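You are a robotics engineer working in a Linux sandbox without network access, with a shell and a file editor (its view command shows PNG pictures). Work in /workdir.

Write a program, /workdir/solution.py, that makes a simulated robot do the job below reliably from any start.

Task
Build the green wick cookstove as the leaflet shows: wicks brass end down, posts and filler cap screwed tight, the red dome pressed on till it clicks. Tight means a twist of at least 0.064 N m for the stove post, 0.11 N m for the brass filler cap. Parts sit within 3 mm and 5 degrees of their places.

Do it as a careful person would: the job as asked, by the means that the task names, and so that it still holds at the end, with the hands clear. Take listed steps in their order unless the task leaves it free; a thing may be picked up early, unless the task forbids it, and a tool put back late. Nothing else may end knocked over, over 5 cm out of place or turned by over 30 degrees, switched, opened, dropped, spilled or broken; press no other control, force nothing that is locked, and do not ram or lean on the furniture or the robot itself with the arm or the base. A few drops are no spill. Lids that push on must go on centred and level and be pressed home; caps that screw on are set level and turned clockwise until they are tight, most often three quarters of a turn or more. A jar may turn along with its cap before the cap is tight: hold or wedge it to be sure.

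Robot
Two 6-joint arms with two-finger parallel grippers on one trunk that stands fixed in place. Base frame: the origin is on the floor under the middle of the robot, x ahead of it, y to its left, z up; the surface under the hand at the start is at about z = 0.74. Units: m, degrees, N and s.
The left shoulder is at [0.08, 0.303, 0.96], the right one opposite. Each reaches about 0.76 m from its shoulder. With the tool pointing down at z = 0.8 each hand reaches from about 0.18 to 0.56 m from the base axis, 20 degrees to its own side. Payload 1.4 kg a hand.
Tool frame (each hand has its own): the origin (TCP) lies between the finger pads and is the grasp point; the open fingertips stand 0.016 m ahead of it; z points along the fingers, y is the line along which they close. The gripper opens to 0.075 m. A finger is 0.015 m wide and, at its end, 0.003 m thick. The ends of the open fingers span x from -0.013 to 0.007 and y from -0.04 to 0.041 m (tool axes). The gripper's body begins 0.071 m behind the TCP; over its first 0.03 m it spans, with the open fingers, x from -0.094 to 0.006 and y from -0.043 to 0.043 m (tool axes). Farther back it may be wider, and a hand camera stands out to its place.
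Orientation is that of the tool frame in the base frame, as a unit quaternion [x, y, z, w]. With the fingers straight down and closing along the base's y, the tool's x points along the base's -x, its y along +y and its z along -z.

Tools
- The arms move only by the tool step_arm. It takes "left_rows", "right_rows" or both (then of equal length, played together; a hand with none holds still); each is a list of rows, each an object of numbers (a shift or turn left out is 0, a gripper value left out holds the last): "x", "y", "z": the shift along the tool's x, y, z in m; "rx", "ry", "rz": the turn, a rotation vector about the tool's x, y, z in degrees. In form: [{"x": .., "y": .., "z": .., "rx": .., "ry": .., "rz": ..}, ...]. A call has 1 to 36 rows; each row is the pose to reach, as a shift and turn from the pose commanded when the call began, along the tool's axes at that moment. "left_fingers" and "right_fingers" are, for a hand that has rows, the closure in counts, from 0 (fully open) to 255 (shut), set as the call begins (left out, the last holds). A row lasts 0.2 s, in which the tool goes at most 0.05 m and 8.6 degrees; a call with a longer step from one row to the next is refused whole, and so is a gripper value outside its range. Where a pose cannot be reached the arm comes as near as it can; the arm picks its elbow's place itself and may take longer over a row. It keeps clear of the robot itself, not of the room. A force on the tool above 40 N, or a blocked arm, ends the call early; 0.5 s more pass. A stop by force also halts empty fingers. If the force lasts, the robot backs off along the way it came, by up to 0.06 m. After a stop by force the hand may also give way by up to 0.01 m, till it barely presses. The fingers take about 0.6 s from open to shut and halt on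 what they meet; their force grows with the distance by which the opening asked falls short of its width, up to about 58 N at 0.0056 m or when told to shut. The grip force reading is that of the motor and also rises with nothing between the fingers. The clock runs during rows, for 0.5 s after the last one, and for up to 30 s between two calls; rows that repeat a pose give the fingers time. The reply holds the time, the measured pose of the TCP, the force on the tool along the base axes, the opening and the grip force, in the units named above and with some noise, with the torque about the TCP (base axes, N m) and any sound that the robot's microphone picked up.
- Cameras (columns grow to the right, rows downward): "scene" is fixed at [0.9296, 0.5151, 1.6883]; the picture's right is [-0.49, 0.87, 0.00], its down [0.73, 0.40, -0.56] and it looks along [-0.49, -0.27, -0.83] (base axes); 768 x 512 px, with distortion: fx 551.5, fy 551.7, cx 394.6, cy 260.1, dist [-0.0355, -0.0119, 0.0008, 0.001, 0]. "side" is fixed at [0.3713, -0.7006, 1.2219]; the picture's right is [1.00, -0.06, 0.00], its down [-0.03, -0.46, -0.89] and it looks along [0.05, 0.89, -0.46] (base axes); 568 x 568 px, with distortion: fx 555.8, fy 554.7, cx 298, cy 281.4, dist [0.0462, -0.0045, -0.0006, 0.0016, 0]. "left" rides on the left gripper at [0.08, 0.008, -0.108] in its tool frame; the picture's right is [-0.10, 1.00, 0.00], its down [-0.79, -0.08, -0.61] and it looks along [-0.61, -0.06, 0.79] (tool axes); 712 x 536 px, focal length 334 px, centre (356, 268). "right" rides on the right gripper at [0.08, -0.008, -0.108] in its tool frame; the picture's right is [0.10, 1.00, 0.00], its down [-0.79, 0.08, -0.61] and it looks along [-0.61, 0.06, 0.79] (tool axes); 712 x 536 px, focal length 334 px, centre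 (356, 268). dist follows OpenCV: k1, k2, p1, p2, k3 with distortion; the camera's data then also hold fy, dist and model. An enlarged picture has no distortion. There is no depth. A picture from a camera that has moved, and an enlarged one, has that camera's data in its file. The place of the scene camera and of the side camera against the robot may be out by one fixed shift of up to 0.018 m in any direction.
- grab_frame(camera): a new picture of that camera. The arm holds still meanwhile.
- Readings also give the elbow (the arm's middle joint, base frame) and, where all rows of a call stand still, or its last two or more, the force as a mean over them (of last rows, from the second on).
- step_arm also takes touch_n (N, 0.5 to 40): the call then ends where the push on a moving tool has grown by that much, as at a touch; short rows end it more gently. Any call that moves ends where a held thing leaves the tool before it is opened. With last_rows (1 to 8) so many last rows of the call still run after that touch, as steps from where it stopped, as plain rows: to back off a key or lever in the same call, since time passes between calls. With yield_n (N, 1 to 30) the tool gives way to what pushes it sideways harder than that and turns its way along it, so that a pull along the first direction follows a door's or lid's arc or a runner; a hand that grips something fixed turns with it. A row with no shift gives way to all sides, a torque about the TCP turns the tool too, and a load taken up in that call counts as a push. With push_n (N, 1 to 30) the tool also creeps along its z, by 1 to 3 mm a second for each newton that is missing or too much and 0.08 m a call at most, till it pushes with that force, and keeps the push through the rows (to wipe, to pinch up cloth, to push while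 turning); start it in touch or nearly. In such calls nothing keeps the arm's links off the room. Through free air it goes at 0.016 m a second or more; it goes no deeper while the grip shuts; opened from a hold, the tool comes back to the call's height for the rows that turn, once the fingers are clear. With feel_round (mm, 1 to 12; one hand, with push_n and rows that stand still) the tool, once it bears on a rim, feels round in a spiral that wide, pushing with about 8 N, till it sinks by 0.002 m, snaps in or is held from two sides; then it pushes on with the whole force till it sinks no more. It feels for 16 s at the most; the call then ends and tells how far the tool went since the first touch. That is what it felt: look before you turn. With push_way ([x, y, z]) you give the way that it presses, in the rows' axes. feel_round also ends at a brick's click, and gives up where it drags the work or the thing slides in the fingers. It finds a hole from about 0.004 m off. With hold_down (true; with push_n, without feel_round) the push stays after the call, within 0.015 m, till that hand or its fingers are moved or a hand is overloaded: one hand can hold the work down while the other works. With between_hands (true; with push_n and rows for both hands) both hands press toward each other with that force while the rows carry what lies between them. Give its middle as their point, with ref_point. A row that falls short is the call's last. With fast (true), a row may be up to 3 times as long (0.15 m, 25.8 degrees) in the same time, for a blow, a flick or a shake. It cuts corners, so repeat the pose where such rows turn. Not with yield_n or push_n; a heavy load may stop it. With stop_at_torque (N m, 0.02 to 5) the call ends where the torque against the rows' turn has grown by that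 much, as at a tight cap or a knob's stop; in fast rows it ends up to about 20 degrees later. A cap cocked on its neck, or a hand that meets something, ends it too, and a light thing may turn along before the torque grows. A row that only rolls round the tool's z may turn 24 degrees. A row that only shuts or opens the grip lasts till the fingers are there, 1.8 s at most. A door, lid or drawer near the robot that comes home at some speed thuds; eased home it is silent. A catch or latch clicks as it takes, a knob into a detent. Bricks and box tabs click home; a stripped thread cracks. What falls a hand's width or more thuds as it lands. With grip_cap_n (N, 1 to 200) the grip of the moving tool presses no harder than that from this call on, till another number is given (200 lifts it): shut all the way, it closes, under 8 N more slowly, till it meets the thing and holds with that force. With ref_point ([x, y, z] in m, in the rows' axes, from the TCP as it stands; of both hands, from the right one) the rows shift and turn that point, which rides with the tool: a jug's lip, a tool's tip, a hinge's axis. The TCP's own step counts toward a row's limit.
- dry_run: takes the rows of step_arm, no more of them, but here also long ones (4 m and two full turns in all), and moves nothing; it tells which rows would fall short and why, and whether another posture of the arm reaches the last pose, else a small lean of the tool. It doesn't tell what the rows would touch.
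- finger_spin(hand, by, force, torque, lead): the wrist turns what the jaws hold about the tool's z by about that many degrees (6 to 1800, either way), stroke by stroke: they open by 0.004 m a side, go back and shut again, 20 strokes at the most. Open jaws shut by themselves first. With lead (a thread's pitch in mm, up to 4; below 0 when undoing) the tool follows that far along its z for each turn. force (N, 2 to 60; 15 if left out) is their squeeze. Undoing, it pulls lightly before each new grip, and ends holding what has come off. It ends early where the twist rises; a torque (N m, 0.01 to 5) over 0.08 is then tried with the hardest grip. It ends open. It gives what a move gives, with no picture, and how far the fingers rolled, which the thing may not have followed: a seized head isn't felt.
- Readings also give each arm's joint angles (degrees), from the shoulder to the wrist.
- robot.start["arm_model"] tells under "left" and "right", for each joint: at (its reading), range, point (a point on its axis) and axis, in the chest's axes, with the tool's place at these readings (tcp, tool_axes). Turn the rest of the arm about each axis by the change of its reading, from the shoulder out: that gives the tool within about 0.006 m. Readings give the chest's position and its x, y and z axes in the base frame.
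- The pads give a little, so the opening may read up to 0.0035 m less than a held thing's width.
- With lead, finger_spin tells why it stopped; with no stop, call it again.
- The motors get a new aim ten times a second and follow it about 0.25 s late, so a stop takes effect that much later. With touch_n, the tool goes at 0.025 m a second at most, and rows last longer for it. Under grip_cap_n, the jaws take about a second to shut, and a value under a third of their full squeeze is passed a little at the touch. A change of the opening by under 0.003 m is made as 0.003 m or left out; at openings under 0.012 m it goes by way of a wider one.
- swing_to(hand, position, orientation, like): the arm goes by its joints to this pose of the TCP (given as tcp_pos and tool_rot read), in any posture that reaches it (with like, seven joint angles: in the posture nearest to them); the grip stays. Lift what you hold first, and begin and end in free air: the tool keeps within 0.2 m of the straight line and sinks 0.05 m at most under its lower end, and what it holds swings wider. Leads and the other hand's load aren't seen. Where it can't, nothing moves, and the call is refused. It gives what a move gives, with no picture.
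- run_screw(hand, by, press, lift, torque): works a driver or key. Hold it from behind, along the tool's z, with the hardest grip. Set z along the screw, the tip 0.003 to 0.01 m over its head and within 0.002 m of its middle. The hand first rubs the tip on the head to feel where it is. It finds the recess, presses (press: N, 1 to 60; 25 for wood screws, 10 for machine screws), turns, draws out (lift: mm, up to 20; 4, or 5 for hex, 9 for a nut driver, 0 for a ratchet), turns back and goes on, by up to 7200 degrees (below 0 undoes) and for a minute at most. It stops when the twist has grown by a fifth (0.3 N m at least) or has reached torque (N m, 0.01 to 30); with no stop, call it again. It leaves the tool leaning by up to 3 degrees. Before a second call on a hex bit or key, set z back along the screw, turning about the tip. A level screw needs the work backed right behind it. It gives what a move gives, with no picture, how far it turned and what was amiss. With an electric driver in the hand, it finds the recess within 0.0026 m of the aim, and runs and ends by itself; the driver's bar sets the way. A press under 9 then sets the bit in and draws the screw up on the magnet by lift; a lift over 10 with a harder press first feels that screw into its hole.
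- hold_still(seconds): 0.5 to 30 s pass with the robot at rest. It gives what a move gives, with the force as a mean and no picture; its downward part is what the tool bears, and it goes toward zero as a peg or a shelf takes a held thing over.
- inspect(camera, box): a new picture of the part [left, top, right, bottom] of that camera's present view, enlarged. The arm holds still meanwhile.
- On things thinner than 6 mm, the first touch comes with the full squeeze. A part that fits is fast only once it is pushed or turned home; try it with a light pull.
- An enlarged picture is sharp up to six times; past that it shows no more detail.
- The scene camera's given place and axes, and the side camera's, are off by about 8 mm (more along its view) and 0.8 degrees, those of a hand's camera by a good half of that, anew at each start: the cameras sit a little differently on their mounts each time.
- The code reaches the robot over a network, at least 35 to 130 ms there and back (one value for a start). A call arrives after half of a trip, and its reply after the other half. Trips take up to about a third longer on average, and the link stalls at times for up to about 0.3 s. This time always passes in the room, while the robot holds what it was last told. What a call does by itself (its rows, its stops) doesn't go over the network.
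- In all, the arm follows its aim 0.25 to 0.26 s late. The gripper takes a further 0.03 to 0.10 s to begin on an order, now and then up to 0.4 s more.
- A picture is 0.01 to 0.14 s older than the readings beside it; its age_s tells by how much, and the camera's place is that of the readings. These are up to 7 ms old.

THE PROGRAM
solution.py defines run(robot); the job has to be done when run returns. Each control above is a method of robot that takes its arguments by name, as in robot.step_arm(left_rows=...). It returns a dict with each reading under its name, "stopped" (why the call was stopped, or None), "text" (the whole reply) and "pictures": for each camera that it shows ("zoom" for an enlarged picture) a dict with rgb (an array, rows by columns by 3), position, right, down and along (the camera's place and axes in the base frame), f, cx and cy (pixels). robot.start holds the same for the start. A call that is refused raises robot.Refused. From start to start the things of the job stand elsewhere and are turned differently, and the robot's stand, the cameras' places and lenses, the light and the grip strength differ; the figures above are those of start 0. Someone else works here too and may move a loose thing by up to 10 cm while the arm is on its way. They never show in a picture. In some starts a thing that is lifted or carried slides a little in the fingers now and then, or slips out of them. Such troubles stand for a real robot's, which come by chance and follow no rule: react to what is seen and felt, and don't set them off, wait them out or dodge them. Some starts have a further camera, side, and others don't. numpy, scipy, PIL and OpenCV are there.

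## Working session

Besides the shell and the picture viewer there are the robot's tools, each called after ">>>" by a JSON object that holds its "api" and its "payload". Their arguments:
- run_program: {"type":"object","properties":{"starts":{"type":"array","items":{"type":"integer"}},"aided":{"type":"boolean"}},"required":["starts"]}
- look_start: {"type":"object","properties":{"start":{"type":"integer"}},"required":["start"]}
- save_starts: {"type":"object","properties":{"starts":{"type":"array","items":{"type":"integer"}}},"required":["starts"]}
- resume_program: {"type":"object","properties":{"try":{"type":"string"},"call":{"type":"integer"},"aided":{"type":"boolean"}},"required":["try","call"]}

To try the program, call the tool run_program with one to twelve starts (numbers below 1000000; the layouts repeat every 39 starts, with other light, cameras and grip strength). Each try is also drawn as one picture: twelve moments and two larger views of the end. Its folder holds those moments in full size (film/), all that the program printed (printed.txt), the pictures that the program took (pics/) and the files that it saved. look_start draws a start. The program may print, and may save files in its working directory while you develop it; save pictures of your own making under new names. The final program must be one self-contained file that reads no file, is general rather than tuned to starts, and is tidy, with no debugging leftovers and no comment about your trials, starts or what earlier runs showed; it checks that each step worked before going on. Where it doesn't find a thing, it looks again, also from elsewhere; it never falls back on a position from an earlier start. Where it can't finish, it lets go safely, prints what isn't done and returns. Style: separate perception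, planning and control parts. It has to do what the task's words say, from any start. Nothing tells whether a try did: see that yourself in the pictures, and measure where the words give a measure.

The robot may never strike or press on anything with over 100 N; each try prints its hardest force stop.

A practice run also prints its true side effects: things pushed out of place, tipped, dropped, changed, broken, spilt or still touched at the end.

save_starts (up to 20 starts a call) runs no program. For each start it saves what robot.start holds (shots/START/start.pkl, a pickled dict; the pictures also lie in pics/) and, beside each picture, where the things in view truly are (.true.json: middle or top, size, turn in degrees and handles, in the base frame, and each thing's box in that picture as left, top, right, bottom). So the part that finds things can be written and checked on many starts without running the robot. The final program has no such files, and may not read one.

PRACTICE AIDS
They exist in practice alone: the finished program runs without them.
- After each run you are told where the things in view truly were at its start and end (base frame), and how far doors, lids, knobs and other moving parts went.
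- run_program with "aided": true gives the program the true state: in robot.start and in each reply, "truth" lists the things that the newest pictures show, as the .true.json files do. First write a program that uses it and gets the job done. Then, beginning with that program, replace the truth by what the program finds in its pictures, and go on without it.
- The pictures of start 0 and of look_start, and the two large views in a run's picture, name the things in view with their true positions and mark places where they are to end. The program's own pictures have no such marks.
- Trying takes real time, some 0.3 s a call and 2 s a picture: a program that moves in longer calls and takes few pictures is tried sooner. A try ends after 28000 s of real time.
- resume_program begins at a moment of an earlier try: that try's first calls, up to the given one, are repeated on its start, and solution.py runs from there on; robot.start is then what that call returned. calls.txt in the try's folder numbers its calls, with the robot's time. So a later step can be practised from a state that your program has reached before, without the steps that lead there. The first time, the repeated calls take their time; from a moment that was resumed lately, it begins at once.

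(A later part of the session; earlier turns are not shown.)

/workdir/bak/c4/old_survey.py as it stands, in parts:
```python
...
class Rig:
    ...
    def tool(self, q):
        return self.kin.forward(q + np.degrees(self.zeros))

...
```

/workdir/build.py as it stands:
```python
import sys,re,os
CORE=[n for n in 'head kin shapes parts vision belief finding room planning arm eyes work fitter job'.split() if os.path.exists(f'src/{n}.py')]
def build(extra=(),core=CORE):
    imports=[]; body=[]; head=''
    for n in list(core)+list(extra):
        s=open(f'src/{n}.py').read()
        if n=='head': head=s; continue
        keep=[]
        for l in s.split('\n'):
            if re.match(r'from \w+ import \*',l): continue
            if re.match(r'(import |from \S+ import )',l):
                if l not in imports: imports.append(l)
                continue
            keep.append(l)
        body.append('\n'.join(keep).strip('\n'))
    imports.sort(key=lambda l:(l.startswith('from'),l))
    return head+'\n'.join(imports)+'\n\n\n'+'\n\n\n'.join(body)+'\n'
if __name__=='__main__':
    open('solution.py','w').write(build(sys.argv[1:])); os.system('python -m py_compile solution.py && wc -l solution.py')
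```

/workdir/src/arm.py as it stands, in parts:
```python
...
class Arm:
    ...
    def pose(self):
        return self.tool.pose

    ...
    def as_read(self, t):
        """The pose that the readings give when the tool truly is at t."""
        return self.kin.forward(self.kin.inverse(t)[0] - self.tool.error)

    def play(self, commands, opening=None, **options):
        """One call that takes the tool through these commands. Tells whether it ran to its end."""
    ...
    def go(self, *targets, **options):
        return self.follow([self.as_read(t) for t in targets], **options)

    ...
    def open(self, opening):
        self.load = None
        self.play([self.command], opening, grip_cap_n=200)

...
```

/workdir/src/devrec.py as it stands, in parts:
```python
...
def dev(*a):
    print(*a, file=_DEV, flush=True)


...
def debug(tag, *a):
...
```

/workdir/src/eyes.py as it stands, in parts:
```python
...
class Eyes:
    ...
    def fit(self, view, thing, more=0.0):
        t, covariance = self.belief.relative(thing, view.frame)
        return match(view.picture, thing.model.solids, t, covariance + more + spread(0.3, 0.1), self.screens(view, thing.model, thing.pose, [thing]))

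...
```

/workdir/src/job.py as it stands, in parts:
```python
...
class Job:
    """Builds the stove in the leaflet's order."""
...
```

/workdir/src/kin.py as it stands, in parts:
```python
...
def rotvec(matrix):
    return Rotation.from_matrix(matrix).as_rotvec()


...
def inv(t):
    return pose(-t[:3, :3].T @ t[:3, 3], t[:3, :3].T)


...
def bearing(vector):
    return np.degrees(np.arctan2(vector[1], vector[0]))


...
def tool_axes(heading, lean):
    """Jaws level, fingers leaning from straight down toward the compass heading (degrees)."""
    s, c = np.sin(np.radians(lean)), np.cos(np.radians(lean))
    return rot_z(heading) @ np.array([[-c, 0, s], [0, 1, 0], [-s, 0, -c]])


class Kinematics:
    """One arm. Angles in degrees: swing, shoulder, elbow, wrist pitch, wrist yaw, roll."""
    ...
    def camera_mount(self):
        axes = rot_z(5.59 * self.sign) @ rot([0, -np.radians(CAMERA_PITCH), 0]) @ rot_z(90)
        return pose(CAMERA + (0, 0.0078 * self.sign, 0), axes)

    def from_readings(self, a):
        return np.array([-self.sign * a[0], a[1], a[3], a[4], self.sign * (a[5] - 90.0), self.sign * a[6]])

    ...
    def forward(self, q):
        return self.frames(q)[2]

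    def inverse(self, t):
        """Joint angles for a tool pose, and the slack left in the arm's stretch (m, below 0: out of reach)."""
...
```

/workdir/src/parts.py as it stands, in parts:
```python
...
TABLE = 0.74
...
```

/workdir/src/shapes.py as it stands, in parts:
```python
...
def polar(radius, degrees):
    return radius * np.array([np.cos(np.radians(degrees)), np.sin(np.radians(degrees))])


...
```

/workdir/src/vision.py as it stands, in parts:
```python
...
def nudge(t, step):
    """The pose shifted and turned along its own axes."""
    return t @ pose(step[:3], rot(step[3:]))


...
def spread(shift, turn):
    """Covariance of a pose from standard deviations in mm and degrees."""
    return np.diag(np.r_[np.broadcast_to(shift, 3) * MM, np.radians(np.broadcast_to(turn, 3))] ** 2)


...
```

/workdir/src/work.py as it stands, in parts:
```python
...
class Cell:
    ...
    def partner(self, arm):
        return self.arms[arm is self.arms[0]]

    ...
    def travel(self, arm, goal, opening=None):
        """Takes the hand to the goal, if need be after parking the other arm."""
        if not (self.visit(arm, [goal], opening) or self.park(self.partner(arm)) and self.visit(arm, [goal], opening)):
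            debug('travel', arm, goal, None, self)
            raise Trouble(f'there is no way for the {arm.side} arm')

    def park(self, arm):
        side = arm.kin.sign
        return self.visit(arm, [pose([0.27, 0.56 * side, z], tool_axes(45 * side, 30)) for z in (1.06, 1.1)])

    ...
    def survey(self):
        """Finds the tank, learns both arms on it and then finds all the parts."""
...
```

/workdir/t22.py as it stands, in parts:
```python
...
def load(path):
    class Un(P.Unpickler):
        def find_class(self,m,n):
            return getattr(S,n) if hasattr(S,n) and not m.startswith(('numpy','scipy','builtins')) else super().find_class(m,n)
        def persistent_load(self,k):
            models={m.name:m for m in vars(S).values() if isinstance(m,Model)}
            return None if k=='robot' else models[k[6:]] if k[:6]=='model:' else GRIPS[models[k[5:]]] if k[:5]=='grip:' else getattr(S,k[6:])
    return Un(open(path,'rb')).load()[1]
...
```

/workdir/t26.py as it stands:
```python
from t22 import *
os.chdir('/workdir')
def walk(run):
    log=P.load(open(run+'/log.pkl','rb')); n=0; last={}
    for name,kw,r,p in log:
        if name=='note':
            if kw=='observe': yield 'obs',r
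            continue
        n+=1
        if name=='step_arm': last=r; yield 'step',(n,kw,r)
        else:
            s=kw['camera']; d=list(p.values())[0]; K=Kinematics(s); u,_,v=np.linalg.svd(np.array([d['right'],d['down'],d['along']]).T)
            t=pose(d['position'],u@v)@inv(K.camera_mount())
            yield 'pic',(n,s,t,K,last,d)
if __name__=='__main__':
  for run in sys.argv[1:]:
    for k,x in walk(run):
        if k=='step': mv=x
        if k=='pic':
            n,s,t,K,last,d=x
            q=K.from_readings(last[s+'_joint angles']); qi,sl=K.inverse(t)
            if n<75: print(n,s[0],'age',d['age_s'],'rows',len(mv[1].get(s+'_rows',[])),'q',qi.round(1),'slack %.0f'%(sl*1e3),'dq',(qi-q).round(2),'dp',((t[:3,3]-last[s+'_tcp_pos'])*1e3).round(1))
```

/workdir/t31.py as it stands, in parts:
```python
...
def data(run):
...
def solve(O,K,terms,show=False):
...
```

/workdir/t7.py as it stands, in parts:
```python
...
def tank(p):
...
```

View /workdir/v/m.png

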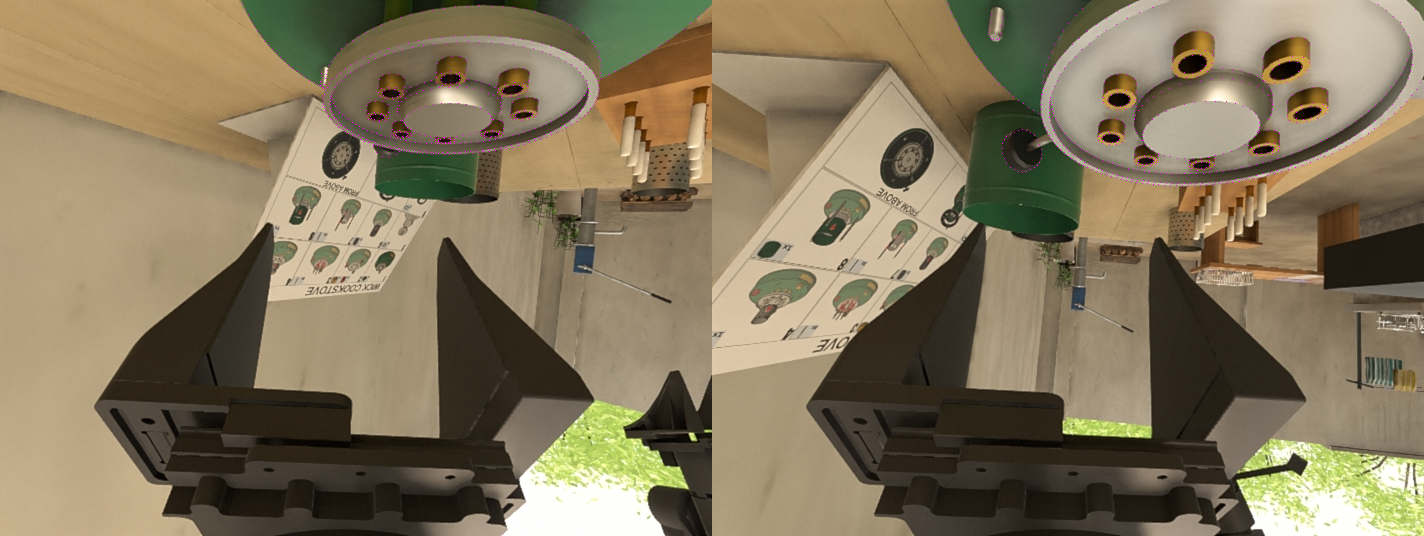

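```bash
cd /workdir && cat > t34.py <<'E'
from t31 import *
D=data('runs/025_start33'); solve([o for o in D if o['side']=='right'],Kinematics('right'),(),True)
D=data('runs/025_start30'); solve([o for o in D if o['side']=='right'],Kinematics('right'),(),True)
E
python t34.py | sed 's/G \[[^]]*\]//'; python - <<'E'
import pickle,numpy as np
log=pickle.load(open('runs/025_start33/log.pkl','rb')); n=0
for name,kw,r,p in log:
    if name=='note': continue
    n+=1
    if n in(63,): print(r['text'])
    if n==64: print(r['text'],p)
E
```

```text
   () rms [1.02 1.53 1.55 0.24 0.18 0.13] e [ 0.33 -0.51  0.9  -2.99 -1.5  -2.7 ] mount [ 0.16  0.87 -3.57 -0.03 -0.02  0.08]
      22 0.80 [40. 50. 33. 81.  0.  0.]  r [-3.19  2.31  3.31  0.58  0.6   0.1 ]
      24 0.87 [28. 46. 44. 77. 21. 55.]  r [ 0.29  0.46 -0.16  0.12  0.01 -0.21]
      26 0.79 [ 30.   9. 102.  39.  16.  23.]  r [ 0.23  1.91  0.85  0.11  0.03 -0.11]
      28 0.79 [ 50.  46.  45.  77. -19. -50.]  r [ 0.22 -2.02 -0.3   0.01  0.01  0.09]
      31 0.77 [ 54.  39.  83.  29. -46. -48.]  r [ 0.71  0.53  0.08 -0.01  0.01  0.03]
      33 0.80 [44. 30. 67. 61.  1.  2.]  r [-0.22 -0.72 -0.17  0.05  0.01  0.03]
      35 0.80 [ 46.  28.  97.  20. -25. -28.]  r [ 0.12  0.05  0.99 -0.05  0.05  0.11]
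      36 0.79 [ 46.  28.  97.  20. -25. -28.]  r [-0.1  -0.03  0.82 -0.06  0.04  0.15]
      38 0.80 [ 47.  25.  89.  31. -25. -28.]  r [ 0.99 -0.03 -0.49 -0.04 -0.03  0.1 ]
      40 0.79 [ 47.  26.  94.  25. -25. -28.]  r [0.83 0.77 0.72 0.06 0.02 0.08]
      42 0.85 [35. 40. 65. 47. 21. 32.]  r [-0.57 -0.72  0.1   0.06 -0.01 -0.01]
      44 0.79 [ 38.  -9. 121.  25.   2.   3.]  r [-0.92  1.25  2.    0.11  0.19 -0.02]
      46 0.82 [34. 37. 64. 48. 12. 18.]  r [-0.51 -0.89 -0.19  0.07  0.01  0.05]
      47 0.82 [34. 37. 64. 48. 12. 18.]  r [-0.48 -1.08 -0.2   0.06 -0.    0.07]
      49 0.84 [34. 40. 48. 61. 12. 18.]  r [-0.61 -1.42 -0.85  0.06  0.09  0.14]
      51 0.83 [34. 38. 59. 53. 12. 18.]  r [-0.12 -1.79 -1.34 -0.05 -0.1   0.03]
      53 0.79 [43. 41. 71. 36.  2.  3.]  r [-0.13 -1.01 -0.08 -0.02 -0.02  0.22]
      55 0.89 [27. 45. 51. 66. 30. 54.]  r [ 0.33  0.02 -0.07  0.11 -0.03 -0.21]
      57 0.80 [ 29.  29. 103.  -2.  18.  15.]  r [ 0.79  0.55 -0.43 -0.21 -0.12 -0.04]
      58 0.79 [ 29.  29. 103.  -2.  18.  15.]  r [ 0.8   0.73 -0.1  -0.16 -0.12 -0.11]
      60 0.82 [29. 24. 98.  7. 18. 15.]  r [-0.05 -0.25 -0.36 -0.13 -0.04 -0.04]
      62 0.79 [ 29.  27. 101.   2.  18.  15.]  r [-0.96 -0.31  0.5  -0.04 -0.07  0.07]
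      64 0.88 [30. 61. 39. 52. 36. 47.]  r [-3.05  6.36  6.74  1.05  0.65 -0.26]
      66 0.84 [37. 50. 57. 42. 12. 18.]  r [ 0.91 -1.02 -1.15 -0.04 -0.07  0.02]
      68 0.83 [25. 40. 79. 25. 27. 31.]  r [ 0.32  0.13 -0.17 -0.15 -0.05 -0.19]
      69 0.81 [25. 40. 79. 25. 27. 31.]  r [ 0.34  0.08 -0.29 -0.17 -0.06 -0.15]
      71 0.88 [26. 38. 72. 35. 27. 31.]  r [ 0.8  -0.04 -0.81 -0.15 -0.08 -0.22]
      73 0.86 [26. 39. 76. 30. 27. 31.]  r [ 0.8   0.36  0.37 -0.07 -0.05 -0.27]
      75 0.80 [39. 31. 57. 71. 10. 21.]  r [-1.26 -0.64  0.4   0.08  0.03  0.09]
   () rms [0.71 0.91 0.67 0.13 0.08 0.17] e [-0.95 -0.    0.95  0.66  0.91  1.53] mount [ 1.57 -0.75  2.76 -0.22 -0.06 -0.16]
      22 0.82 [42. 48. 37. 79. -0. -0.]  r [-1.13 -0.62  0.68  0.01  0.11 -0.05]
      24 0.90 [30. 42. 50. 72. 20. 52.]  r [-0.75  2.42  0.76  0.14  0.11 -0.32]
      26 0.82 [ 32.   6. 104.  36.  14.  20.]  r [-0.35  1.86  0.57  0.07  0.12 -0.13]
      28 0.79 [ 53.  42.  51.  71. -21. -55.]  r [-0.44 -1.13 -0.65 -0.03  0.17  0.08]
      31 0.75 [ 57.  36.  85.  26. -48. -52.]  r [-0.56  1.18  0.17  0.16  0.03  0.03]
      33 0.81 [47. 26. 70. 56. -1. -2.]  r [-0.11 -0.44  0.18  0.11 -0.07  0.07]
      35 0.77 [ 49.  24. 101.  16. -28. -32.]  r [ 0.41  0.82  0.07  0.09 -0.05  0.08]
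      36 0.77 [ 49.  24. 101.  16. -28. -32.]  r [ 0.15  1.06  0.16  0.15 -0.    0.06]
      38 0.80 [ 49.  21.  94.  26. -27. -32.]  r [ 0.63 -0.54 -1.36  0.01 -0.14  0.15]
      40 0.79 [ 49.  23.  98.  20. -28. -32.]  r [ 0.41  0.66  0.13  0.16 -0.    0.04]
      42 0.90 [40. 52. 40. 65. 12. 29.]  r [-0.91  0.72  0.59  0.19  0.14 -0.16]
      44 0.80 [ 40. -11. 122.  23.  -0.  -1.]  r [-0.11  0.49 -0.88  0.01 -0.01  0.16]
      46 0.89 [36. 33. 70. 42. 10. 14.]  r [-0.39 -0.93  0.58  0.11 -0.01  0.03]
      47 0.89 [36. 33. 69. 42. 10. 14.]  r [-0.6  -0.08  1.07  0.21  0.02 -0.15]
      49 0.90 [36. 35. 55. 54. 10. 14.]  r [ 0.55 -0.67  0.14  0.06 -0.01 -0.02]
      51 0.91 [36. 34. 64. 47. 10. 14.]  r [ 0.71 -0.44 -0.88 -0.03 -0.04 -0.08]
      53 0.82 [46. 37. 75. 30. -1. -1.]  r [-0.06  0.75 -0.03  0.07 -0.06  0.4 ]
      55 0.90 [36. 47. 41. 69. 13. 31.]  r [ 0.36  1.49  0.14  0.2   0.05 -0.31]
      57 0.83 [ 32.  26. 106.  -6.  16.  11.]  r [ 0.09 -0.79 -0.9  -0.2  -0.13  0.17]
      58 0.84 [ 32.  26. 106.  -6.  16.  11.]  r [-0.01 -0.4  -0.93 -0.12 -0.09  0.12]
      60 0.87 [ 32.  21. 101.   3.  16.  11.]  r [ 0.01 -1.   -1.13 -0.1  -0.05  0.1 ]
      62 0.84 [ 32.  23. 104.  -2.  16.  11.]  r [-0.58 -0.2   0.78 -0.03 -0.07  0.17]
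      64 0.92 [37. 61. 35. 52. 18. 28.]  r [ 2.01 -0.39  0.04 -0.09 -0.08 -0.22]
      66 0.88 [39. 47. 62. 36. 10. 14.]  r [ 2.    0.72 -1.15 -0.09 -0.14  0.32]
      68 0.87 [28. 37. 83. 20. 25. 27.]  r [ 0.09  1.08  0.13 -0.31 -0.12 -0.32]
      69 0.86 [28. 37. 83. 20. 25. 27.]  r [ 0.06  0.08 -0.15 -0.2  -0.05 -0.07]
      71 0.91 [28. 34. 76. 30. 25. 27.]  r [ 0.31 -0.5  -0.47 -0.17 -0.04 -0.09]
      73 0.91 [28. 35. 81. 25. 25. 27.]  r [-0.12  0.21  0.81 -0.09  0.03 -0.12]
      75 0.84 [42. 26. 63. 65.  8. 17.]  r [-0.63 -0.32 -0.23  0.03 -0.09  0.02]
clock: 91.3
left_tcp_pos: [0.2782, 0.5591, 1.0643]
left_tool_rot: [-0.347, 0.898, 0.109, 0.25]
left_wrist_force: [-1.0, 0.2, 0.1]
left_ft_torque: [0.01, 0.01, -0.01]
left_grip_width: 0.075
left_grasp_force: 0.0
left_joint angles: [-50.4, -2.7, 0.0, 90.7, 60.5, 86.9, -7.4]
left_elbow: [0.0651, 0.3057, 1.224]
right_tcp_pos: [0.5281, 0.0532, 0.8863]
right_tool_rot: [-0.633, 0.675, 0.265, 0.269]
right_wrist_force: [-3.4, -2.1, -0.3]
right_ft_torque: [-0.01, 0.01, -0.04]
right_grip_width: 0.075
right_grasp_force: 0.0
right_joint angles: [29.9, 61.2, 0.0, 39.3, 51.9, 53.7, -47.1]
right_elbow: [0.278, -0.174, 1.0869]
right joints allow a turn about the tool's z of: [20.0, -70.0]
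chest position: [0.0, 0.0, 0.9602]
chest axes: [[1.0, 0.0, 0.0], [0.0, 1.0, 0.0], [0.0, 0.0, 1.0]]
taken {'right': {'position': array([ 0.5292, -0.0789,  0.9089]), 'right': array([-0.9984, -0.0107, -0.0565]), 'down': array([-0.0574,  0.134 ,  0.9893]), 'along': array([-0.0031,  0.991 , -0.1344]), 'f': 333.9, 'cx': 356.0, 'cy': 268.0, 'age_s': 0.043}}
```

```bash
cd /workdir && cat > t35.py <<'E'
from t26 import *
from scipy.optimize import least_squares
np.set_printoptions(precision=2,suppress=True,linewidth=220)
MU=np.r_[[1e-3]*3,[1/57.3]*3]
def data(run):
    out=[]; tr=None; pics={}; last={}; prev={}; cur={}
    for k,x in walk(run):
        if k=='step':
            for t in x[2].get('truth',[]):
                if 'tank' in t['name']: tr=t
            for s in ('left','right'):
                if s+'_rows' in x[1]: last[s]=x; prev[s]=cur.get(s)
                cur[s]=Kinematics(s).from_readings(x[2][s+'_joint angles'])
        elif k=='pic':
            n,s,t,K,r,d=x; pics[s]=(n,t,K,d,cur[s])
        elif x['name']=='tank' and x['score']>0.7 and tr['centre'][2]<0.793:
            s=min(pics,key=lambda s:np.linalg.norm(pics[s][3]['position']-x['camera'][:3,3])); n,t,K,d,qr=pics[s]
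            rows=last[s][1][s+'_rows']; P_=lambda w:nudge(np.eye(4),np.array([w[k] for k in('x','y','z','rx','ry','rz')])*[1,1,1,1/57.3,1/57.3,1/57.3])
            ps=[np.eye(4)]+[P_(w) for w in rows]; q=K.inverse(t)[0]
            v=q-K.inverse(t@inv(ps[-1])@ps[-2])[0]
            out.append(dict(n=n,side=s,q=q,fit=x['fit'],truth=tr,age=d['age_s'],v=v,fresh=n-last[s][0],dq=q-qr,moved=q-prev[s]))
    return out
R=[]
for run in ('023_start0','024_start1','024_start30','024_start33','025_start30','025_start33'):
    D=data('runs/'+run)
    for s in('left','right'):
        O=[o for o in D if o['side']==s]; K=Kinematics(s)
        def res(x):
            m=nudge(K.camera_mount(),x[6:12]*MU)
            return np.array([rotvec((K.forward(o['q']+x[:6])@m@o['fit'])[:3,:3])*57.3 for o in O]),np.array([(K.forward(o['q']+x[:6])@m@o['fit'])[:3,3]-[*o['truth']['centre'][:2],TABLE] for o in O])*1e3
        def tilt(x):
            m=nudge(K.camera_mount(),x[6:12]*MU); return np.array([(K.forward(o['q']+x[:6])@m@o['fit'])[:2,2]*57.3 for o in O])
        x=least_squares(lambda x:np.r_[(tilt(x)/.15).ravel(),(res(x)[1]/.8).ravel(),x/np.r_[.7,.6,.6,3,3,3,6,6,6,.5,.5,.5]],np.zeros(12),loss='cauchy').x
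        for o,t,p in zip(O,tilt(x),res(x)[1]):
            a=np.radians(o['q'][0]); R.append((run,s[0],o,t@[np.cos(a),np.sin(a)],p))
for run,s,o,t,p in sorted(R,key=lambda r:r[2]['v'][2]):
    if abs(t)>0.45 or abs(o['v'][2])>9 and o['fresh']==1: print(run,s,'%3d'%o['n'],'tilt %5.2f'%t,'age %.2f fresh %d'%(o['age'],o['fresh']),'q',o['q'][1:4].round(0),'v',o['v'][1:4].round(0),'dq',o['dq'][1:4],'p',p.round(1))
E
python t35.py
```

```text
025_start30 r  64 tilt -0.19 age 0.10 fresh 1 q [61. 35. 52.] v [ 14. -27.  19.] dq [ 0.27 -0.49  0.25] p [-0.4  2.2 -0.6]
024_start30 l  73 tilt -2.41 age 0.12 fresh 1 q [48. 32. 64.] v [ 13. -22.   7.] dq [-0.25  0.49 -0.46] p [17.7 -6.  10.4]
025_start33 l 122 tilt  0.01 age 0.04 fresh 1 q [29. 59. 70.] v [  8. -21.  18.] dq [-0.29  0.44 -0.15] p [ 0.   0.7 -0.8]
024_start1 l  13 tilt -1.26 age 0.12 fresh 1 q [53. 30. 83.] v [ 13. -21.   7.] dq [ 0.51 -0.43  0.57] p [ 4.5 -5.8  5.3]
025_start33 r  64 tilt  1.26 age 0.04 fresh 1 q [61. 39. 52.] v [ 11. -21.  16.] dq [-0.18  0.02 -0.25] p [-3.8 -1.6 -4.7]
025_start30 l 122 tilt  0.15 age 0.13 fresh 1 q [26. 63. 68.] v [  8. -20.  18.] dq [ 0.09 -0.08  0.11] p [-0.4  3.  -1. ]
025_start33 l  80 tilt  0.15 age 0.04 fresh 1 q [32. 59. 77.] v [ 11. -20.  15.] dq [-0.22  0.4  -0.22] p [0.  3.4 0.3]
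025_start33 r  46 tilt  0.10 age 0.05 fresh 1 q [37. 64. 48.] v [ 13. -19.  10.] dq [-0.08  0.01 -0.06] p [ 0.7 -0.6  0.4]
025_start30 l  80 tilt  0.39 age 0.12 fresh 1 q [28. 65. 73.] v [ 11. -19.  14.] dq [ 0.05 -0.06  0.12] p [-0.7  4.  -0.1]
025_start30 r  46 tilt  0.07 age 0.11 fresh 1 q [33. 70. 42.] v [ 12. -18.   9.] dq [ 0.05 -0.16  0.04] p [ 0.8 -0.5 -0.8]
025_start33 l 104 tilt -0.03 age 0.03 fresh 1 q [49. 53. 63.] v [ 10. -17.  13.] dq [-0.2   0.42 -0.15] p [-1.1 -1.  -1. ]
025_start30 r  42 tilt  0.18 age 0.12 fresh 1 q [52. 40. 65.] v [  8. -15.  11.] dq [ 0.16 -0.38  0.32] p [-1.3 -0.5 -1.1]
025_start33 r  28 tilt -0.02 age 0.03 fresh 1 q [46. 45. 77.] v [  8. -14.  11.] dq [-0.07  0.16 -0.07] p [2.4 1.7 1.8]
024_start33 r  28 tilt -0.08 age 0.02 fresh 1 q [46. 45. 76.] v [  8. -14.  11.] dq [ 0.06 -0.15 -0.1 ] p [-0.1  8.5  1.2]
025_start33 r  22 tilt  0.86 age 0.05 fresh 1 q [50. 33. 81.] v [  8. -14.   9.] dq [-0.1   0.09 -0.08] p [-2.3 -2.9 -1.1]
024_start33 r  22 tilt  0.14 age 0.03 fresh 1 q [49. 35. 80.] v [  8. -14.   9.] dq [-0.01  0.07 -0.15] p [ 0.3 -1.6  1.1]
025_start30 r  28 tilt  0.06 age 0.12 fresh 1 q [42. 51. 71.] v [  8. -13.  10.] dq [ 0.04 -0.18  0.09] p [ 1.  -0.9  0.9]
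024_start30 r  28 tilt -0.16 age 0.12 fresh 1 q [42. 50. 71.] v [  8. -13.  10.] dq [-0.   -0.07  0.15] p [-4.3  2.3  0.7]
025_start33 l  93 tilt -0.00 age 0.03 fresh 1 q [28. 54. 84.] v [  8. -13.  11.] dq [-0.22  0.53 -0.24] p [-1.  -0.7 -0.2]
025_start30 r  55 tilt  0.16 age 0.13 fresh 1 q [47. 41. 69.] v [  5. -13.  12.] dq [ 0.08 -0.28  0.18] p [-2.2  0.4 -0.9]
025_start30 l 104 tilt -0.10 age 0.11 fresh 1 q [44. 61. 58.] v [  7. -12.   9.] dq [-0.   -0.06  0.04] p [-2.2 -0.8 -2.3]
024_start1 l  19 tilt -0.00 age 0.11 fresh 1 q [38. 56. 69.] v [  7. -12.   9.] dq [ 0.07 -0.17  0.16] p [-4.4  0.  -2.2]
024_start1 r  28 tilt  0.02 age 0.11 fresh 1 q [39. 55. 77.] v [  7. -12.   9.] dq [-0.   -0.06  0.02] p [-0.3  0.1  0.1]
025_start30 r  22 tilt  0.08 age 0.10 fresh 1 q [48. 37. 79.] v [  7. -11.   7.] dq [-0.   -0.07  0.08] p [ 0.2 -1.  -1.5]
025_start30 l  93 tilt  0.10 age 0.11 fresh 1 q [24. 59. 81.] v [  7. -11.  10.] dq [ 0.02  0.09 -0.07] p [-0.7  0.1 -0.5]
024_start33 l  19 tilt  0.23 age 0.03 fresh 1 q [35. 61. 75.] v [  7. -11.   9.] dq [-0.18  0.43 -0.17] p [-1.8  2.5 -1.4]
024_start30 r  22 tilt -0.15 age 0.11 fresh 1 q [48. 37. 79.] v [  7. -11.   7.] dq [ 0.14 -0.28  0.17] p [-1.1  0.4 -0.5]
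025_start33 l  19 tilt  0.06 age 0.03 fresh 1 q [35. 61. 74.] v [  7. -11.   9.] dq [-0.17  0.33 -0.21] p [-2.2  0.4 -1.4]
025_start30 l  19 tilt  0.13 age 0.13 fresh 1 q [39. 49. 82.] v [ 5. -9.  7.] dq [ 0.18 -0.16  0.13] p [-3.6  0.1 -3.1]
024_start30 l  19 tilt  0.03 age 0.10 fresh 1 q [39. 50. 81.] v [ 5. -9.  7.] dq [ 0.08 -0.18  0.1 ] p [-0.2 -0.2 -1.9]
025_start30 r  68 tilt -0.37 age 0.12 fresh 1 q [37. 83. 20.] v [-4.  9. -7.] dq [-0.04  0.15 -0.03] p [-1.4  0.4 -0.8]
025_start30 l  89 tilt -0.08 age 0.13 fresh 1 q [ 19. 102.  22.] v [ -0.   9. -16.] dq [ 0.09 -0.04 -0.  ] p [0.2 0.3 0.6]
025_start33 l  89 tilt -0.10 age 0.03 fresh 1 q [23. 98. 25.] v [ -0.   9. -16.] dq [-0.1   0.3  -0.09] p [ 0.3 -0.8  0.4]
025_start33 r  68 tilt -0.12 age 0.04 fresh 1 q [40. 79. 25.] v [-4.  9. -7.] dq [-0.14  0.14 -0.12] p [-0.2  1.3  0.3]
024_start1 l  17 tilt -0.08 age 0.11 fresh 1 q [  4. 107.  35.] v [-8. 10. -6.] dq [ 0.01 -0.04 -0.04] p [ 0.4 -0.   0.1]
025_start30 r  44 tilt  0.01 age 0.11 fresh 1 q [-11. 122.  23.] v [-11.  10.  -3.] dq [-0.07 -0.02  0.01] p [-0.4 -0.5  1.8]
025_start30 r  26 tilt  0.13 age 0.12 fresh 1 q [  6. 104.  36.] v [-8. 10. -6.] dq [-0.01 -0.02  0.04] p [-1.9 -0.2 -0.6]
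024_start30 r  26 tilt  0.01 age 0.11 fresh 1 q [  6. 104.  36.] v [-8. 10. -6.] dq [ 0.02 -0.04  0.04] p [-1.3  0.   0.1]
025_start33 r  26 tilt  0.16 age 0.03 fresh 1 q [  9. 102.  39.] v [-8. 10. -7.] dq [-0.1   0.02 -0.01] p [-3.7  0.  -4. ]
024_start33 r  26 tilt -0.04 age 0.04 fresh 1 q [  9. 102.  39.] v [-8. 10. -7.] dq [-0.11 -0.01 -0.03] p [ 0.2 -2.6 -0.2]
025_start30 r  66 tilt -0.19 age 0.13 fresh 1 q [47. 62. 36.] v [-6. 11. -6.] dq [-0.03 -0.15  0.11] p [-1.   2.5  0.9]
```

```bash
cd /workdir && cat > src/exp19.py <<'E'
def test(robot):
    job = Job(robot); cell = job.cell
    cell.survey()
    for arm in cell.arms[::-1]:
        cell.park(cell.partner(arm))
        for lean, z, slack in ((15, 0.98, 0.004), (22, 0.96, 0.007), (30, 0.92, 0.004), (15, 0.98, 0.002)):
            toward = bearing(cell.tank.pose[:3, 3] - arm.kin.base)
            at = lambda d: pose([*(arm.kin.base[:2] + polar(d, toward)), z], tool_axes(toward, lean))
            d = max(d for d in np.arange(0.3, 0.7, 0.001) if arm.kin.inverse(arm.as_read(at(d)))[1] > slack and arm.kin.inverse(at(d))[1] > 0.0005)
            cell.travel(arm, at(d - 0.12))
            arm.go(at(d))
            dev('POSE', arm.side, lean, z, slack, arm.tool.q)
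            for k in range(3):
                if k == 2: arm.play([arm.command] * 3)
                view = cell.eyes.view(arm)
                debug('observe', cell.tank, view, cell.eyes.fit(view, cell.tank, spread(8, 2)))
                dev('    q', arm.tool.q)
E
python build.py devrec exp0 exp19
```

```text
1980 solution.py
```

>>> {"api": "run_program", "payload": {"starts": [30,33]}}

```text
start 30: the program ran to its end; ended at 104 s after 78 calls; force stops 0; side effects: none; picture: runs/026_start30/film.png
truly, at the start (base frame, m): green stove tank middle [0.475, 0.059, 0.792], turned -89.0 degrees; stove wick middle [0.315, 0.356, 0.783], turned -96.0 degrees; stove wick middle [0.311, 0.32, 0.783], turned -96.0 degrees; stove wick middle [0.308, 0.284, 0.783], turned -96.0 degrees; stove wick middle [0.304, 0.248, 0.783], turned -96.0 degrees; stove wick middle [0.355, 0.352, 0.783], turned -96.0 degrees; stove wick middle [0.351, 0.316, 0.783], turned -96.0 degrees; stove wick middle [0.348, 0.28, 0.783], turned -96.0 degrees; stove wick middle [0.344, 0.244, 0.783], turned -96.0 degrees; inner burner sleeve middle [0.413, 0.524, 0.772], turned 124.0 degrees; outer burner sleeve middle [0.555, 0.493, 0.78], turned -32.0 degrees; green heat shield middle [0.483, 0.311, 0.787], turned -2.0 degrees; flame spreader middle [0.29, 0.074, 0.754], turned 50.0 degrees; black pot ring middle [0.601, -0.217, 0.752], turned 65.0 degrees; stove post middle [0.33, -0.128, 0.826], turned -98.0 degrees; stove post middle [0.324, -0.173, 0.826], turned -98.0 degrees
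truly, at the end (base frame, m): green stove tank middle [0.475, 0.059, 0.792], turned -89.0 degrees; stove wick middle [0.315, 0.356, 0.783], turned -96.0 degrees; stove wick middle [0.311, 0.32, 0.783], turned -96.0 degrees; stove wick middle [0.308, 0.284, 0.783], turned -96.0 degrees; stove wick middle [0.304, 0.248, 0.783], turned -96.0 degrees; stove wick middle [0.355, 0.352, 0.783], turned -96.0 degrees; stove wick middle [0.351, 0.316, 0.783], turned -96.0 degrees; stove wick middle [0.348, 0.28, 0.783], turned -96.0 degrees; stove wick middle [0.344, 0.244, 0.783], turned -96.0 degrees; inner burner sleeve middle [0.413, 0.524, 0.772], turned 124.0 degrees; outer burner sleeve middle [0.555, 0.493, 0.78], turned -32.0 degrees; green heat shield middle [0.483, 0.311, 0.787], turned -2.0 degrees; flame spreader middle [0.29, 0.074, 0.754], turned 50.0 degrees; black pot ring middle [0.601, -0.217, 0.752], turned 65.0 degrees; stove post middle [0.33, -0.128, 0.826], turned -98.0 degrees; stove post middle [0.324, -0.173, 0.826], turned -98.0 degrees

start 33: the program ran to its end; ended at 102 s after 78 calls; force stops 0; side effects: none; picture: runs/026_start33/film.png
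truly, at the start (base frame, m): green stove tank middle [0.481, 0.052, 0.792], turned -91.0 degrees; stove wick middle [0.343, 0.337, 0.783], turned -80.0 degrees; stove wick middle [0.349, 0.302, 0.783], turned -80.0 degrees; stove wick middle [0.356, 0.266, 0.783], turned -80.0 degrees; stove wick middle [0.362, 0.231, 0.783], turned -80.0 degrees; stove wick middle [0.383, 0.344, 0.783], turned -80.0 degrees; stove wick middle [0.389, 0.308, 0.783], turned -80.0 degrees; stove wick middle [0.395, 0.273, 0.783], turned -80.0 degrees; stove wick middle [0.401, 0.237, 0.783], turned -80.0 degrees; inner burner sleeve middle [0.357, 0.475, 0.772], turned -83.0 degrees; outer burner sleeve middle [0.585, 0.398, 0.78], turned -88.0 degrees; green heat shield middle [0.589, 0.257, 0.787], turned 77.0 degrees; flame spreader middle [0.299, 0.12, 0.754], turned -84.0 degrees; black pot ring middle [0.682, -0.213, 0.752], turned 177.0 degrees; stove post middle [0.336, -0.219, 0.826], turned -71.0 degrees; stove post middle [0.351, -0.261, 0.826], turned -71.0 degrees
truly, at the end (base frame, m): green stove tank middle [0.481, 0.052, 0.792], turned -91.0 degrees; stove wick middle [0.343, 0.337, 0.783], turned -80.0 degrees; stove wick middle [0.349, 0.302, 0.783], turned -80.0 degrees; stove wick middle [0.356, 0.266, 0.783], turned -80.0 degrees; stove wick middle [0.362, 0.231, 0.783], turned -80.0 degrees; stove wick middle [0.383, 0.344, 0.783], turned -80.0 degrees; stove wick middle [0.389, 0.308, 0.783], turned -80.0 degrees; stove wick middle [0.395, 0.273, 0.783], turned -80.0 degrees; stove wick middle [0.401, 0.237, 0.783], turned -80.0 degrees; inner burner sleeve middle [0.357, 0.475, 0.772], turned -83.0 degrees; outer burner sleeve middle [0.585, 0.398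, 0.78], turned -88.0 degrees; green heat shield middle [0.589, 0.257, 0.787], turned 77.0 degrees; flame spreader middle [0.299, 0.12, 0.754], turned -84.0 degrees; black pot ring middle [0.682, -0.213, 0.752], turned 177.0 degrees; stove post middle [0.336, -0.219, 0.826], turned -71.0 degrees; stove post middle [0.351, -0.261, 0.826], turned -71.0 degrees
```

```bash
cd /workdir && for s in 30 33; do sed -n '/POSE/,$p' runs/026_start$s/dev.txt | cut -c1-120 | sed 's/obs tank f334 score//' | paste -s -d' \n' - | cut -c1-170; done
```

```text
POSE right 15 0.98 0.004 [41.58 49.63 31.81 81.46 -0.69 -1.58] [32 29 124]  0.84 n570 [-2.81  1.11  3.06  0.23  0.33  0.13]
    q [41.54 49.77 31.29 81.68 -0.68 -1.58] [33 29 125]  0.83 n569 [-1.37 -0.86  0.38 -0.08  0.07  0.2 ]
    q [41.57 50.84 28.89 83.16 -0.68 -1.57] [35 29 128]  0.83 n567 [-1.59 -0.66 -0.1  -0.07  0.1   0.2 ]
    q [41.58 50.86 28.84 83.17 -0.68 -1.57] POSE right 22 0.96 0.007 [41.84 50.29 36.34 69.16 -0.82 -1.74]
[38 30 133]  0.85 n567 [-1.91 -0.47  0.09 -0.07  0.07  0.07]     q [41.8  50.42 36.07 69.31 -0.77 -1.66]
[39 30 135]  0.85 n567 [-2.05 -0.3   0.2  -0.04  0.11  0.04]     q [41.8  50.41 36.06 69.31 -0.77 -1.66]
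[41 30 138]  0.84 n567 [-2.01 -0.3   0.22 -0.03  0.11  0.05]     q [41.8  50.4  36.07 69.3  -0.77 -1.66]
POSE right 30 0.92 0.004 [41.57 59.16 30.99 57.55 -0.68 -1.47] [44 30 144]  0.86 n439 [-2.95  3.6   4.77  0.39  0.46 -0.28]
    q [41.56 59.31 30.64 57.94 -0.69 -1.5 ] [45 31 145]  0.86 n397 [-1.32  1.37  0.86 -0.04  0.12 -0.28]
    q [41.56 59.26 30.55 57.84 -0.67 -1.52] [47 31 148]  0.87 n396 [-1.39  1.31  0.91 -0.04  0.13 -0.28]
    q [41.56 59.24 30.55 57.83 -0.67 -1.52] POSE right 15 0.98 0.002 [41.71 52.04 26.49 83.47 -0.6  -1.61]
[50 31 154]  0.84 n575 [-3.81  4.34  5.12  0.56  0.52 -0.02]     q [41.66 53.08 25.07 84.72 -0.57 -1.58]
[51 31 155]  0.83 n573 [-3.6   3.42  3.69  0.46  0.45  0.04]     q [41.69 53.17 24.73 85.   -0.54 -1.61]
[53 32 158]  0.83 n571 [-1.25  0.66  0.36  0.02  0.13 -0.01]     q [41.68 53.22 24.56 85.06 -0.54 -1.61]
POSE left 15 0.98 0.004 [-30.89  49.92  30.47  80.21   0.8    4.29] [57 32 170]  0.87 n523 [ 8.23 14.39 11.83  1.87 -1.07  0.1 ]
    q [-30.86  50.    30.32  80.23   0.8    4.26] [58 32 172]  0.86 n537 [10.32 17.93 14.86  2.6  -1.47  0.12]
    q [-30.88  50.43  30.05  80.82   0.82   4.29] [60 33 176]  0.87 n463 [1.18 2.69 1.16 0.   0.07 0.11]
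    q [-30.88  50.4   29.86  80.93   0.82   4.28] POSE left 22 0.96 0.007 [-30.97  50.98  33.75  68.97   0.99   4.37]
[63 33 180]  0.87 n321 [ 9.08 13.39 10.79  1.76 -1.06  0.12]     q [-30.95  50.98  33.86  68.88   0.97   4.4 ]
[64 33 182]  0.87 n323 [ 7.61 11.34  8.27  1.49 -0.9   0.1 ]     q [-30.93  51.24  33.81  69.43   0.96   4.37]
[66 33 184]  0.87 n290 [ 2.62  2.18  1.65  0.07 -0.06  0.14]     q [-30.97  51.11  34.4   69.38   0.95   4.39]
POSE left 30 0.92 0.004 [-30.94  60.46  27.61  57.53   1.12   4.63] [69 34 189]  0.91 n109 [11.06 16.08 11.48  1.99 -1.2   0.31]
    q [-30.89  60.86  27.    57.79   1.03   4.5 ] [70 34 191]  0.33 n103 [ 22.86  23.88 -12.18  -3.61   0.73  -1.69]
    q [-30.85  60.63  27.23  57.36   1.     4.48] [72 34 193]  0.96 n45 [ 4.47  5.09  0.94  0.02 -0.14  0.22]
    q [-30.87  60.95  27.1   58.17   1.02   4.51] POSE left 15 0.98 0.002 [-30.78  51.34  27.95  81.11   0.79   4.18]
[75 34 199]  0.85 n519 [ 9.47 14.74 12.59  1.93 -1.12  0.01]     q [-30.76  51.53  27.61  81.26   0.8    4.15]
[76 34 200]  0.87 n541 [13.32 21.52 18.08  3.19 -1.85  0.02]     q [-30.76  51.6   28.01  81.15   0.82   4.16]
[78 35 204]  0.87 n442 [ 2.63  2.87  1.19 -0.03  0.06  0.02]     q [-30.8   51.81  27.44  81.34   0.81   4.18]
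POSE right 15 0.98 0.004 [38.77 48.41 34.76 84.63  1.11  2.83] [32 28 121]  0.80 n556 [ 8.2  -8.54 -9.44 -1.36 -0.99 -0.13]
    q [38.79 48.36 34.63 84.35  1.13  2.74] [33 28 122]  0.80 n567 [ 0.5  -0.02  0.13 -0.15  0.05 -0.1 ]
    q [38.83 48.3  34.86 84.11  1.12  2.71] [35 28 125]  0.79 n569 [ 0.03  0.56  0.87 -0.08  0.13 -0.12]
    q [38.81 48.29 35.09 84.1   1.13  2.73] POSE right 22 0.96 0.007 [38.93 54.69 28.31 78.21  1.29  2.67]
[38 29 130]  0.81 n523 [ 11.67 -14.98 -16.91  -2.19  -1.74  -0.02]     q [38.98 54.41 29.26 77.72  1.3   2.66]
[39 29 132]  0.82 n525 [ 10.04 -13.39 -13.11  -1.97  -1.58   0.02]     q [39.   54.4  28.84 77.83  1.31  2.66]
[41 29 135]  0.81 n555 [-2.35  0.94  2.23  0.05  0.18  0.05]     q [39.   54.29 29.29 77.42  1.31  2.66]
POSE right 30 0.92 0.004 [38.9  60.9  29.03 63.27  1.4   2.6 ] [44 30 141]  0.84 n377 [ 12.3  -13.49 -16.43  -2.24  -1.86  -0.15]
    q [38.92 61.31 28.54 63.73  1.4   2.58] [45 30 142]  0.83 n364 [ 12.74 -13.95 -15.99  -2.42  -2.08  -0.17]
    q [38.95 61.33 28.25 63.71  1.37  2.57] [47 30 146]  0.82 n525 [-2.11  3.11  2.72  0.12  0.2  -0.12]
    q [38.94 61.27 28.62 63.48  1.39  2.59] POSE right 15 0.98 0.002 [38.85 52.87 27.32 88.11  1.49  2.75]
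[50 30 152]  0.78 n555 [ 13.76 -15.76 -18.    -2.33  -1.88  -0.08]     q [38.86 53.53 26.47 88.69  1.56  2.73]
[51 31 153]  0.79 n552 [ 15.06 -17.08 -17.34  -2.55  -2.07  -0.08]     q [38.86 52.9  27.15 88.13  1.55  2.73]
[53 31 156]  0.80 n569 [-1.04  1.29  1.79 -0.01  0.14 -0.05]     q [38.88 53.3  26.32 88.28  1.56  2.73]
POSE left 15 0.98 0.004 [-31.    54.08  23.52  85.19   0.2   -1.3 ] [57 31 168]  0.84 n541 [ 4.08  7.09  5.67  0.98 -0.64 -0.02]
    q [-31.01  53.39  25.19  84.68   0.21  -1.3 ] [58 32 170]  0.87 n516 [ 0.74  1.59  0.79  0.05 -0.09 -0.04]
    q [-31.01  53.36  24.99  84.74   0.23  -1.33] [60 32 174]  0.87 n516 [ 0.74  1.59  0.77  0.05 -0.09 -0.04]
    q [-31.01  53.34  25.04  84.71   0.23  -1.33] POSE left 22 0.96 0.007 [-30.81  53.8   30.06  72.44   0.3   -1.39]
[63 32 179]  0.88 n369 [ 0.82  2.78  1.26  0.16 -0.2   0.1 ]     q [-30.83  53.29  30.93  72.     0.34  -1.44]
[64 32 180]  0.89 n361 [ 0.29  2.11  0.67  0.07 -0.12  0.13]     q [-30.82  53.2   30.97  71.91   0.36  -1.43]
[66 33 183]  0.88 n361 [ 0.28  2.02  0.7   0.05 -0.12  0.11]     q [-30.82  53.18  31.    71.89   0.36  -1.42]
POSE left 30 0.92 0.004 [-30.85  57.86  33.9   55.94   0.52  -1.26] [69 33 189]  0.87 n153 [ 1.97  1.83  0.36  0.04 -0.11 -0.1 ]
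    q [-30.9   57.53  34.59  55.56   0.61  -1.32] [70 33 190]  0.88 n153 [ 1.99  1.93  0.46  0.07 -0.11 -0.08]
    q [-30.9   57.51  34.61  55.55   0.62  -1.31] [72 33 193]  0.87 n152 [ 1.95  1.89  0.53  0.07 -0.1  -0.04]
    q [-30.9   57.5   34.62  55.54   0.62  -1.31] POSE left 15 0.98 0.002 [-30.99  51.18  29.28  82.34   0.5   -1.21]
[75 34 199]  0.86 n519 [ 0.79  0.73  0.35 -0.01 -0.12 -0.06]     q [-31.03  50.75  30.09  81.93   0.57  -1.27]
[76 34 201]  0.86 n519 [ 0.69  0.88  0.41  0.01 -0.11 -0.02]     q [-31.02  50.73  30.11  81.93   0.58  -1.27]
[78 34 204]  0.88 n518 [ 0.78  0.85  0.42  0.01 -0.11 -0.04]     q [-31.03  50.76  30.04  81.96   0.58  -1.26]
```

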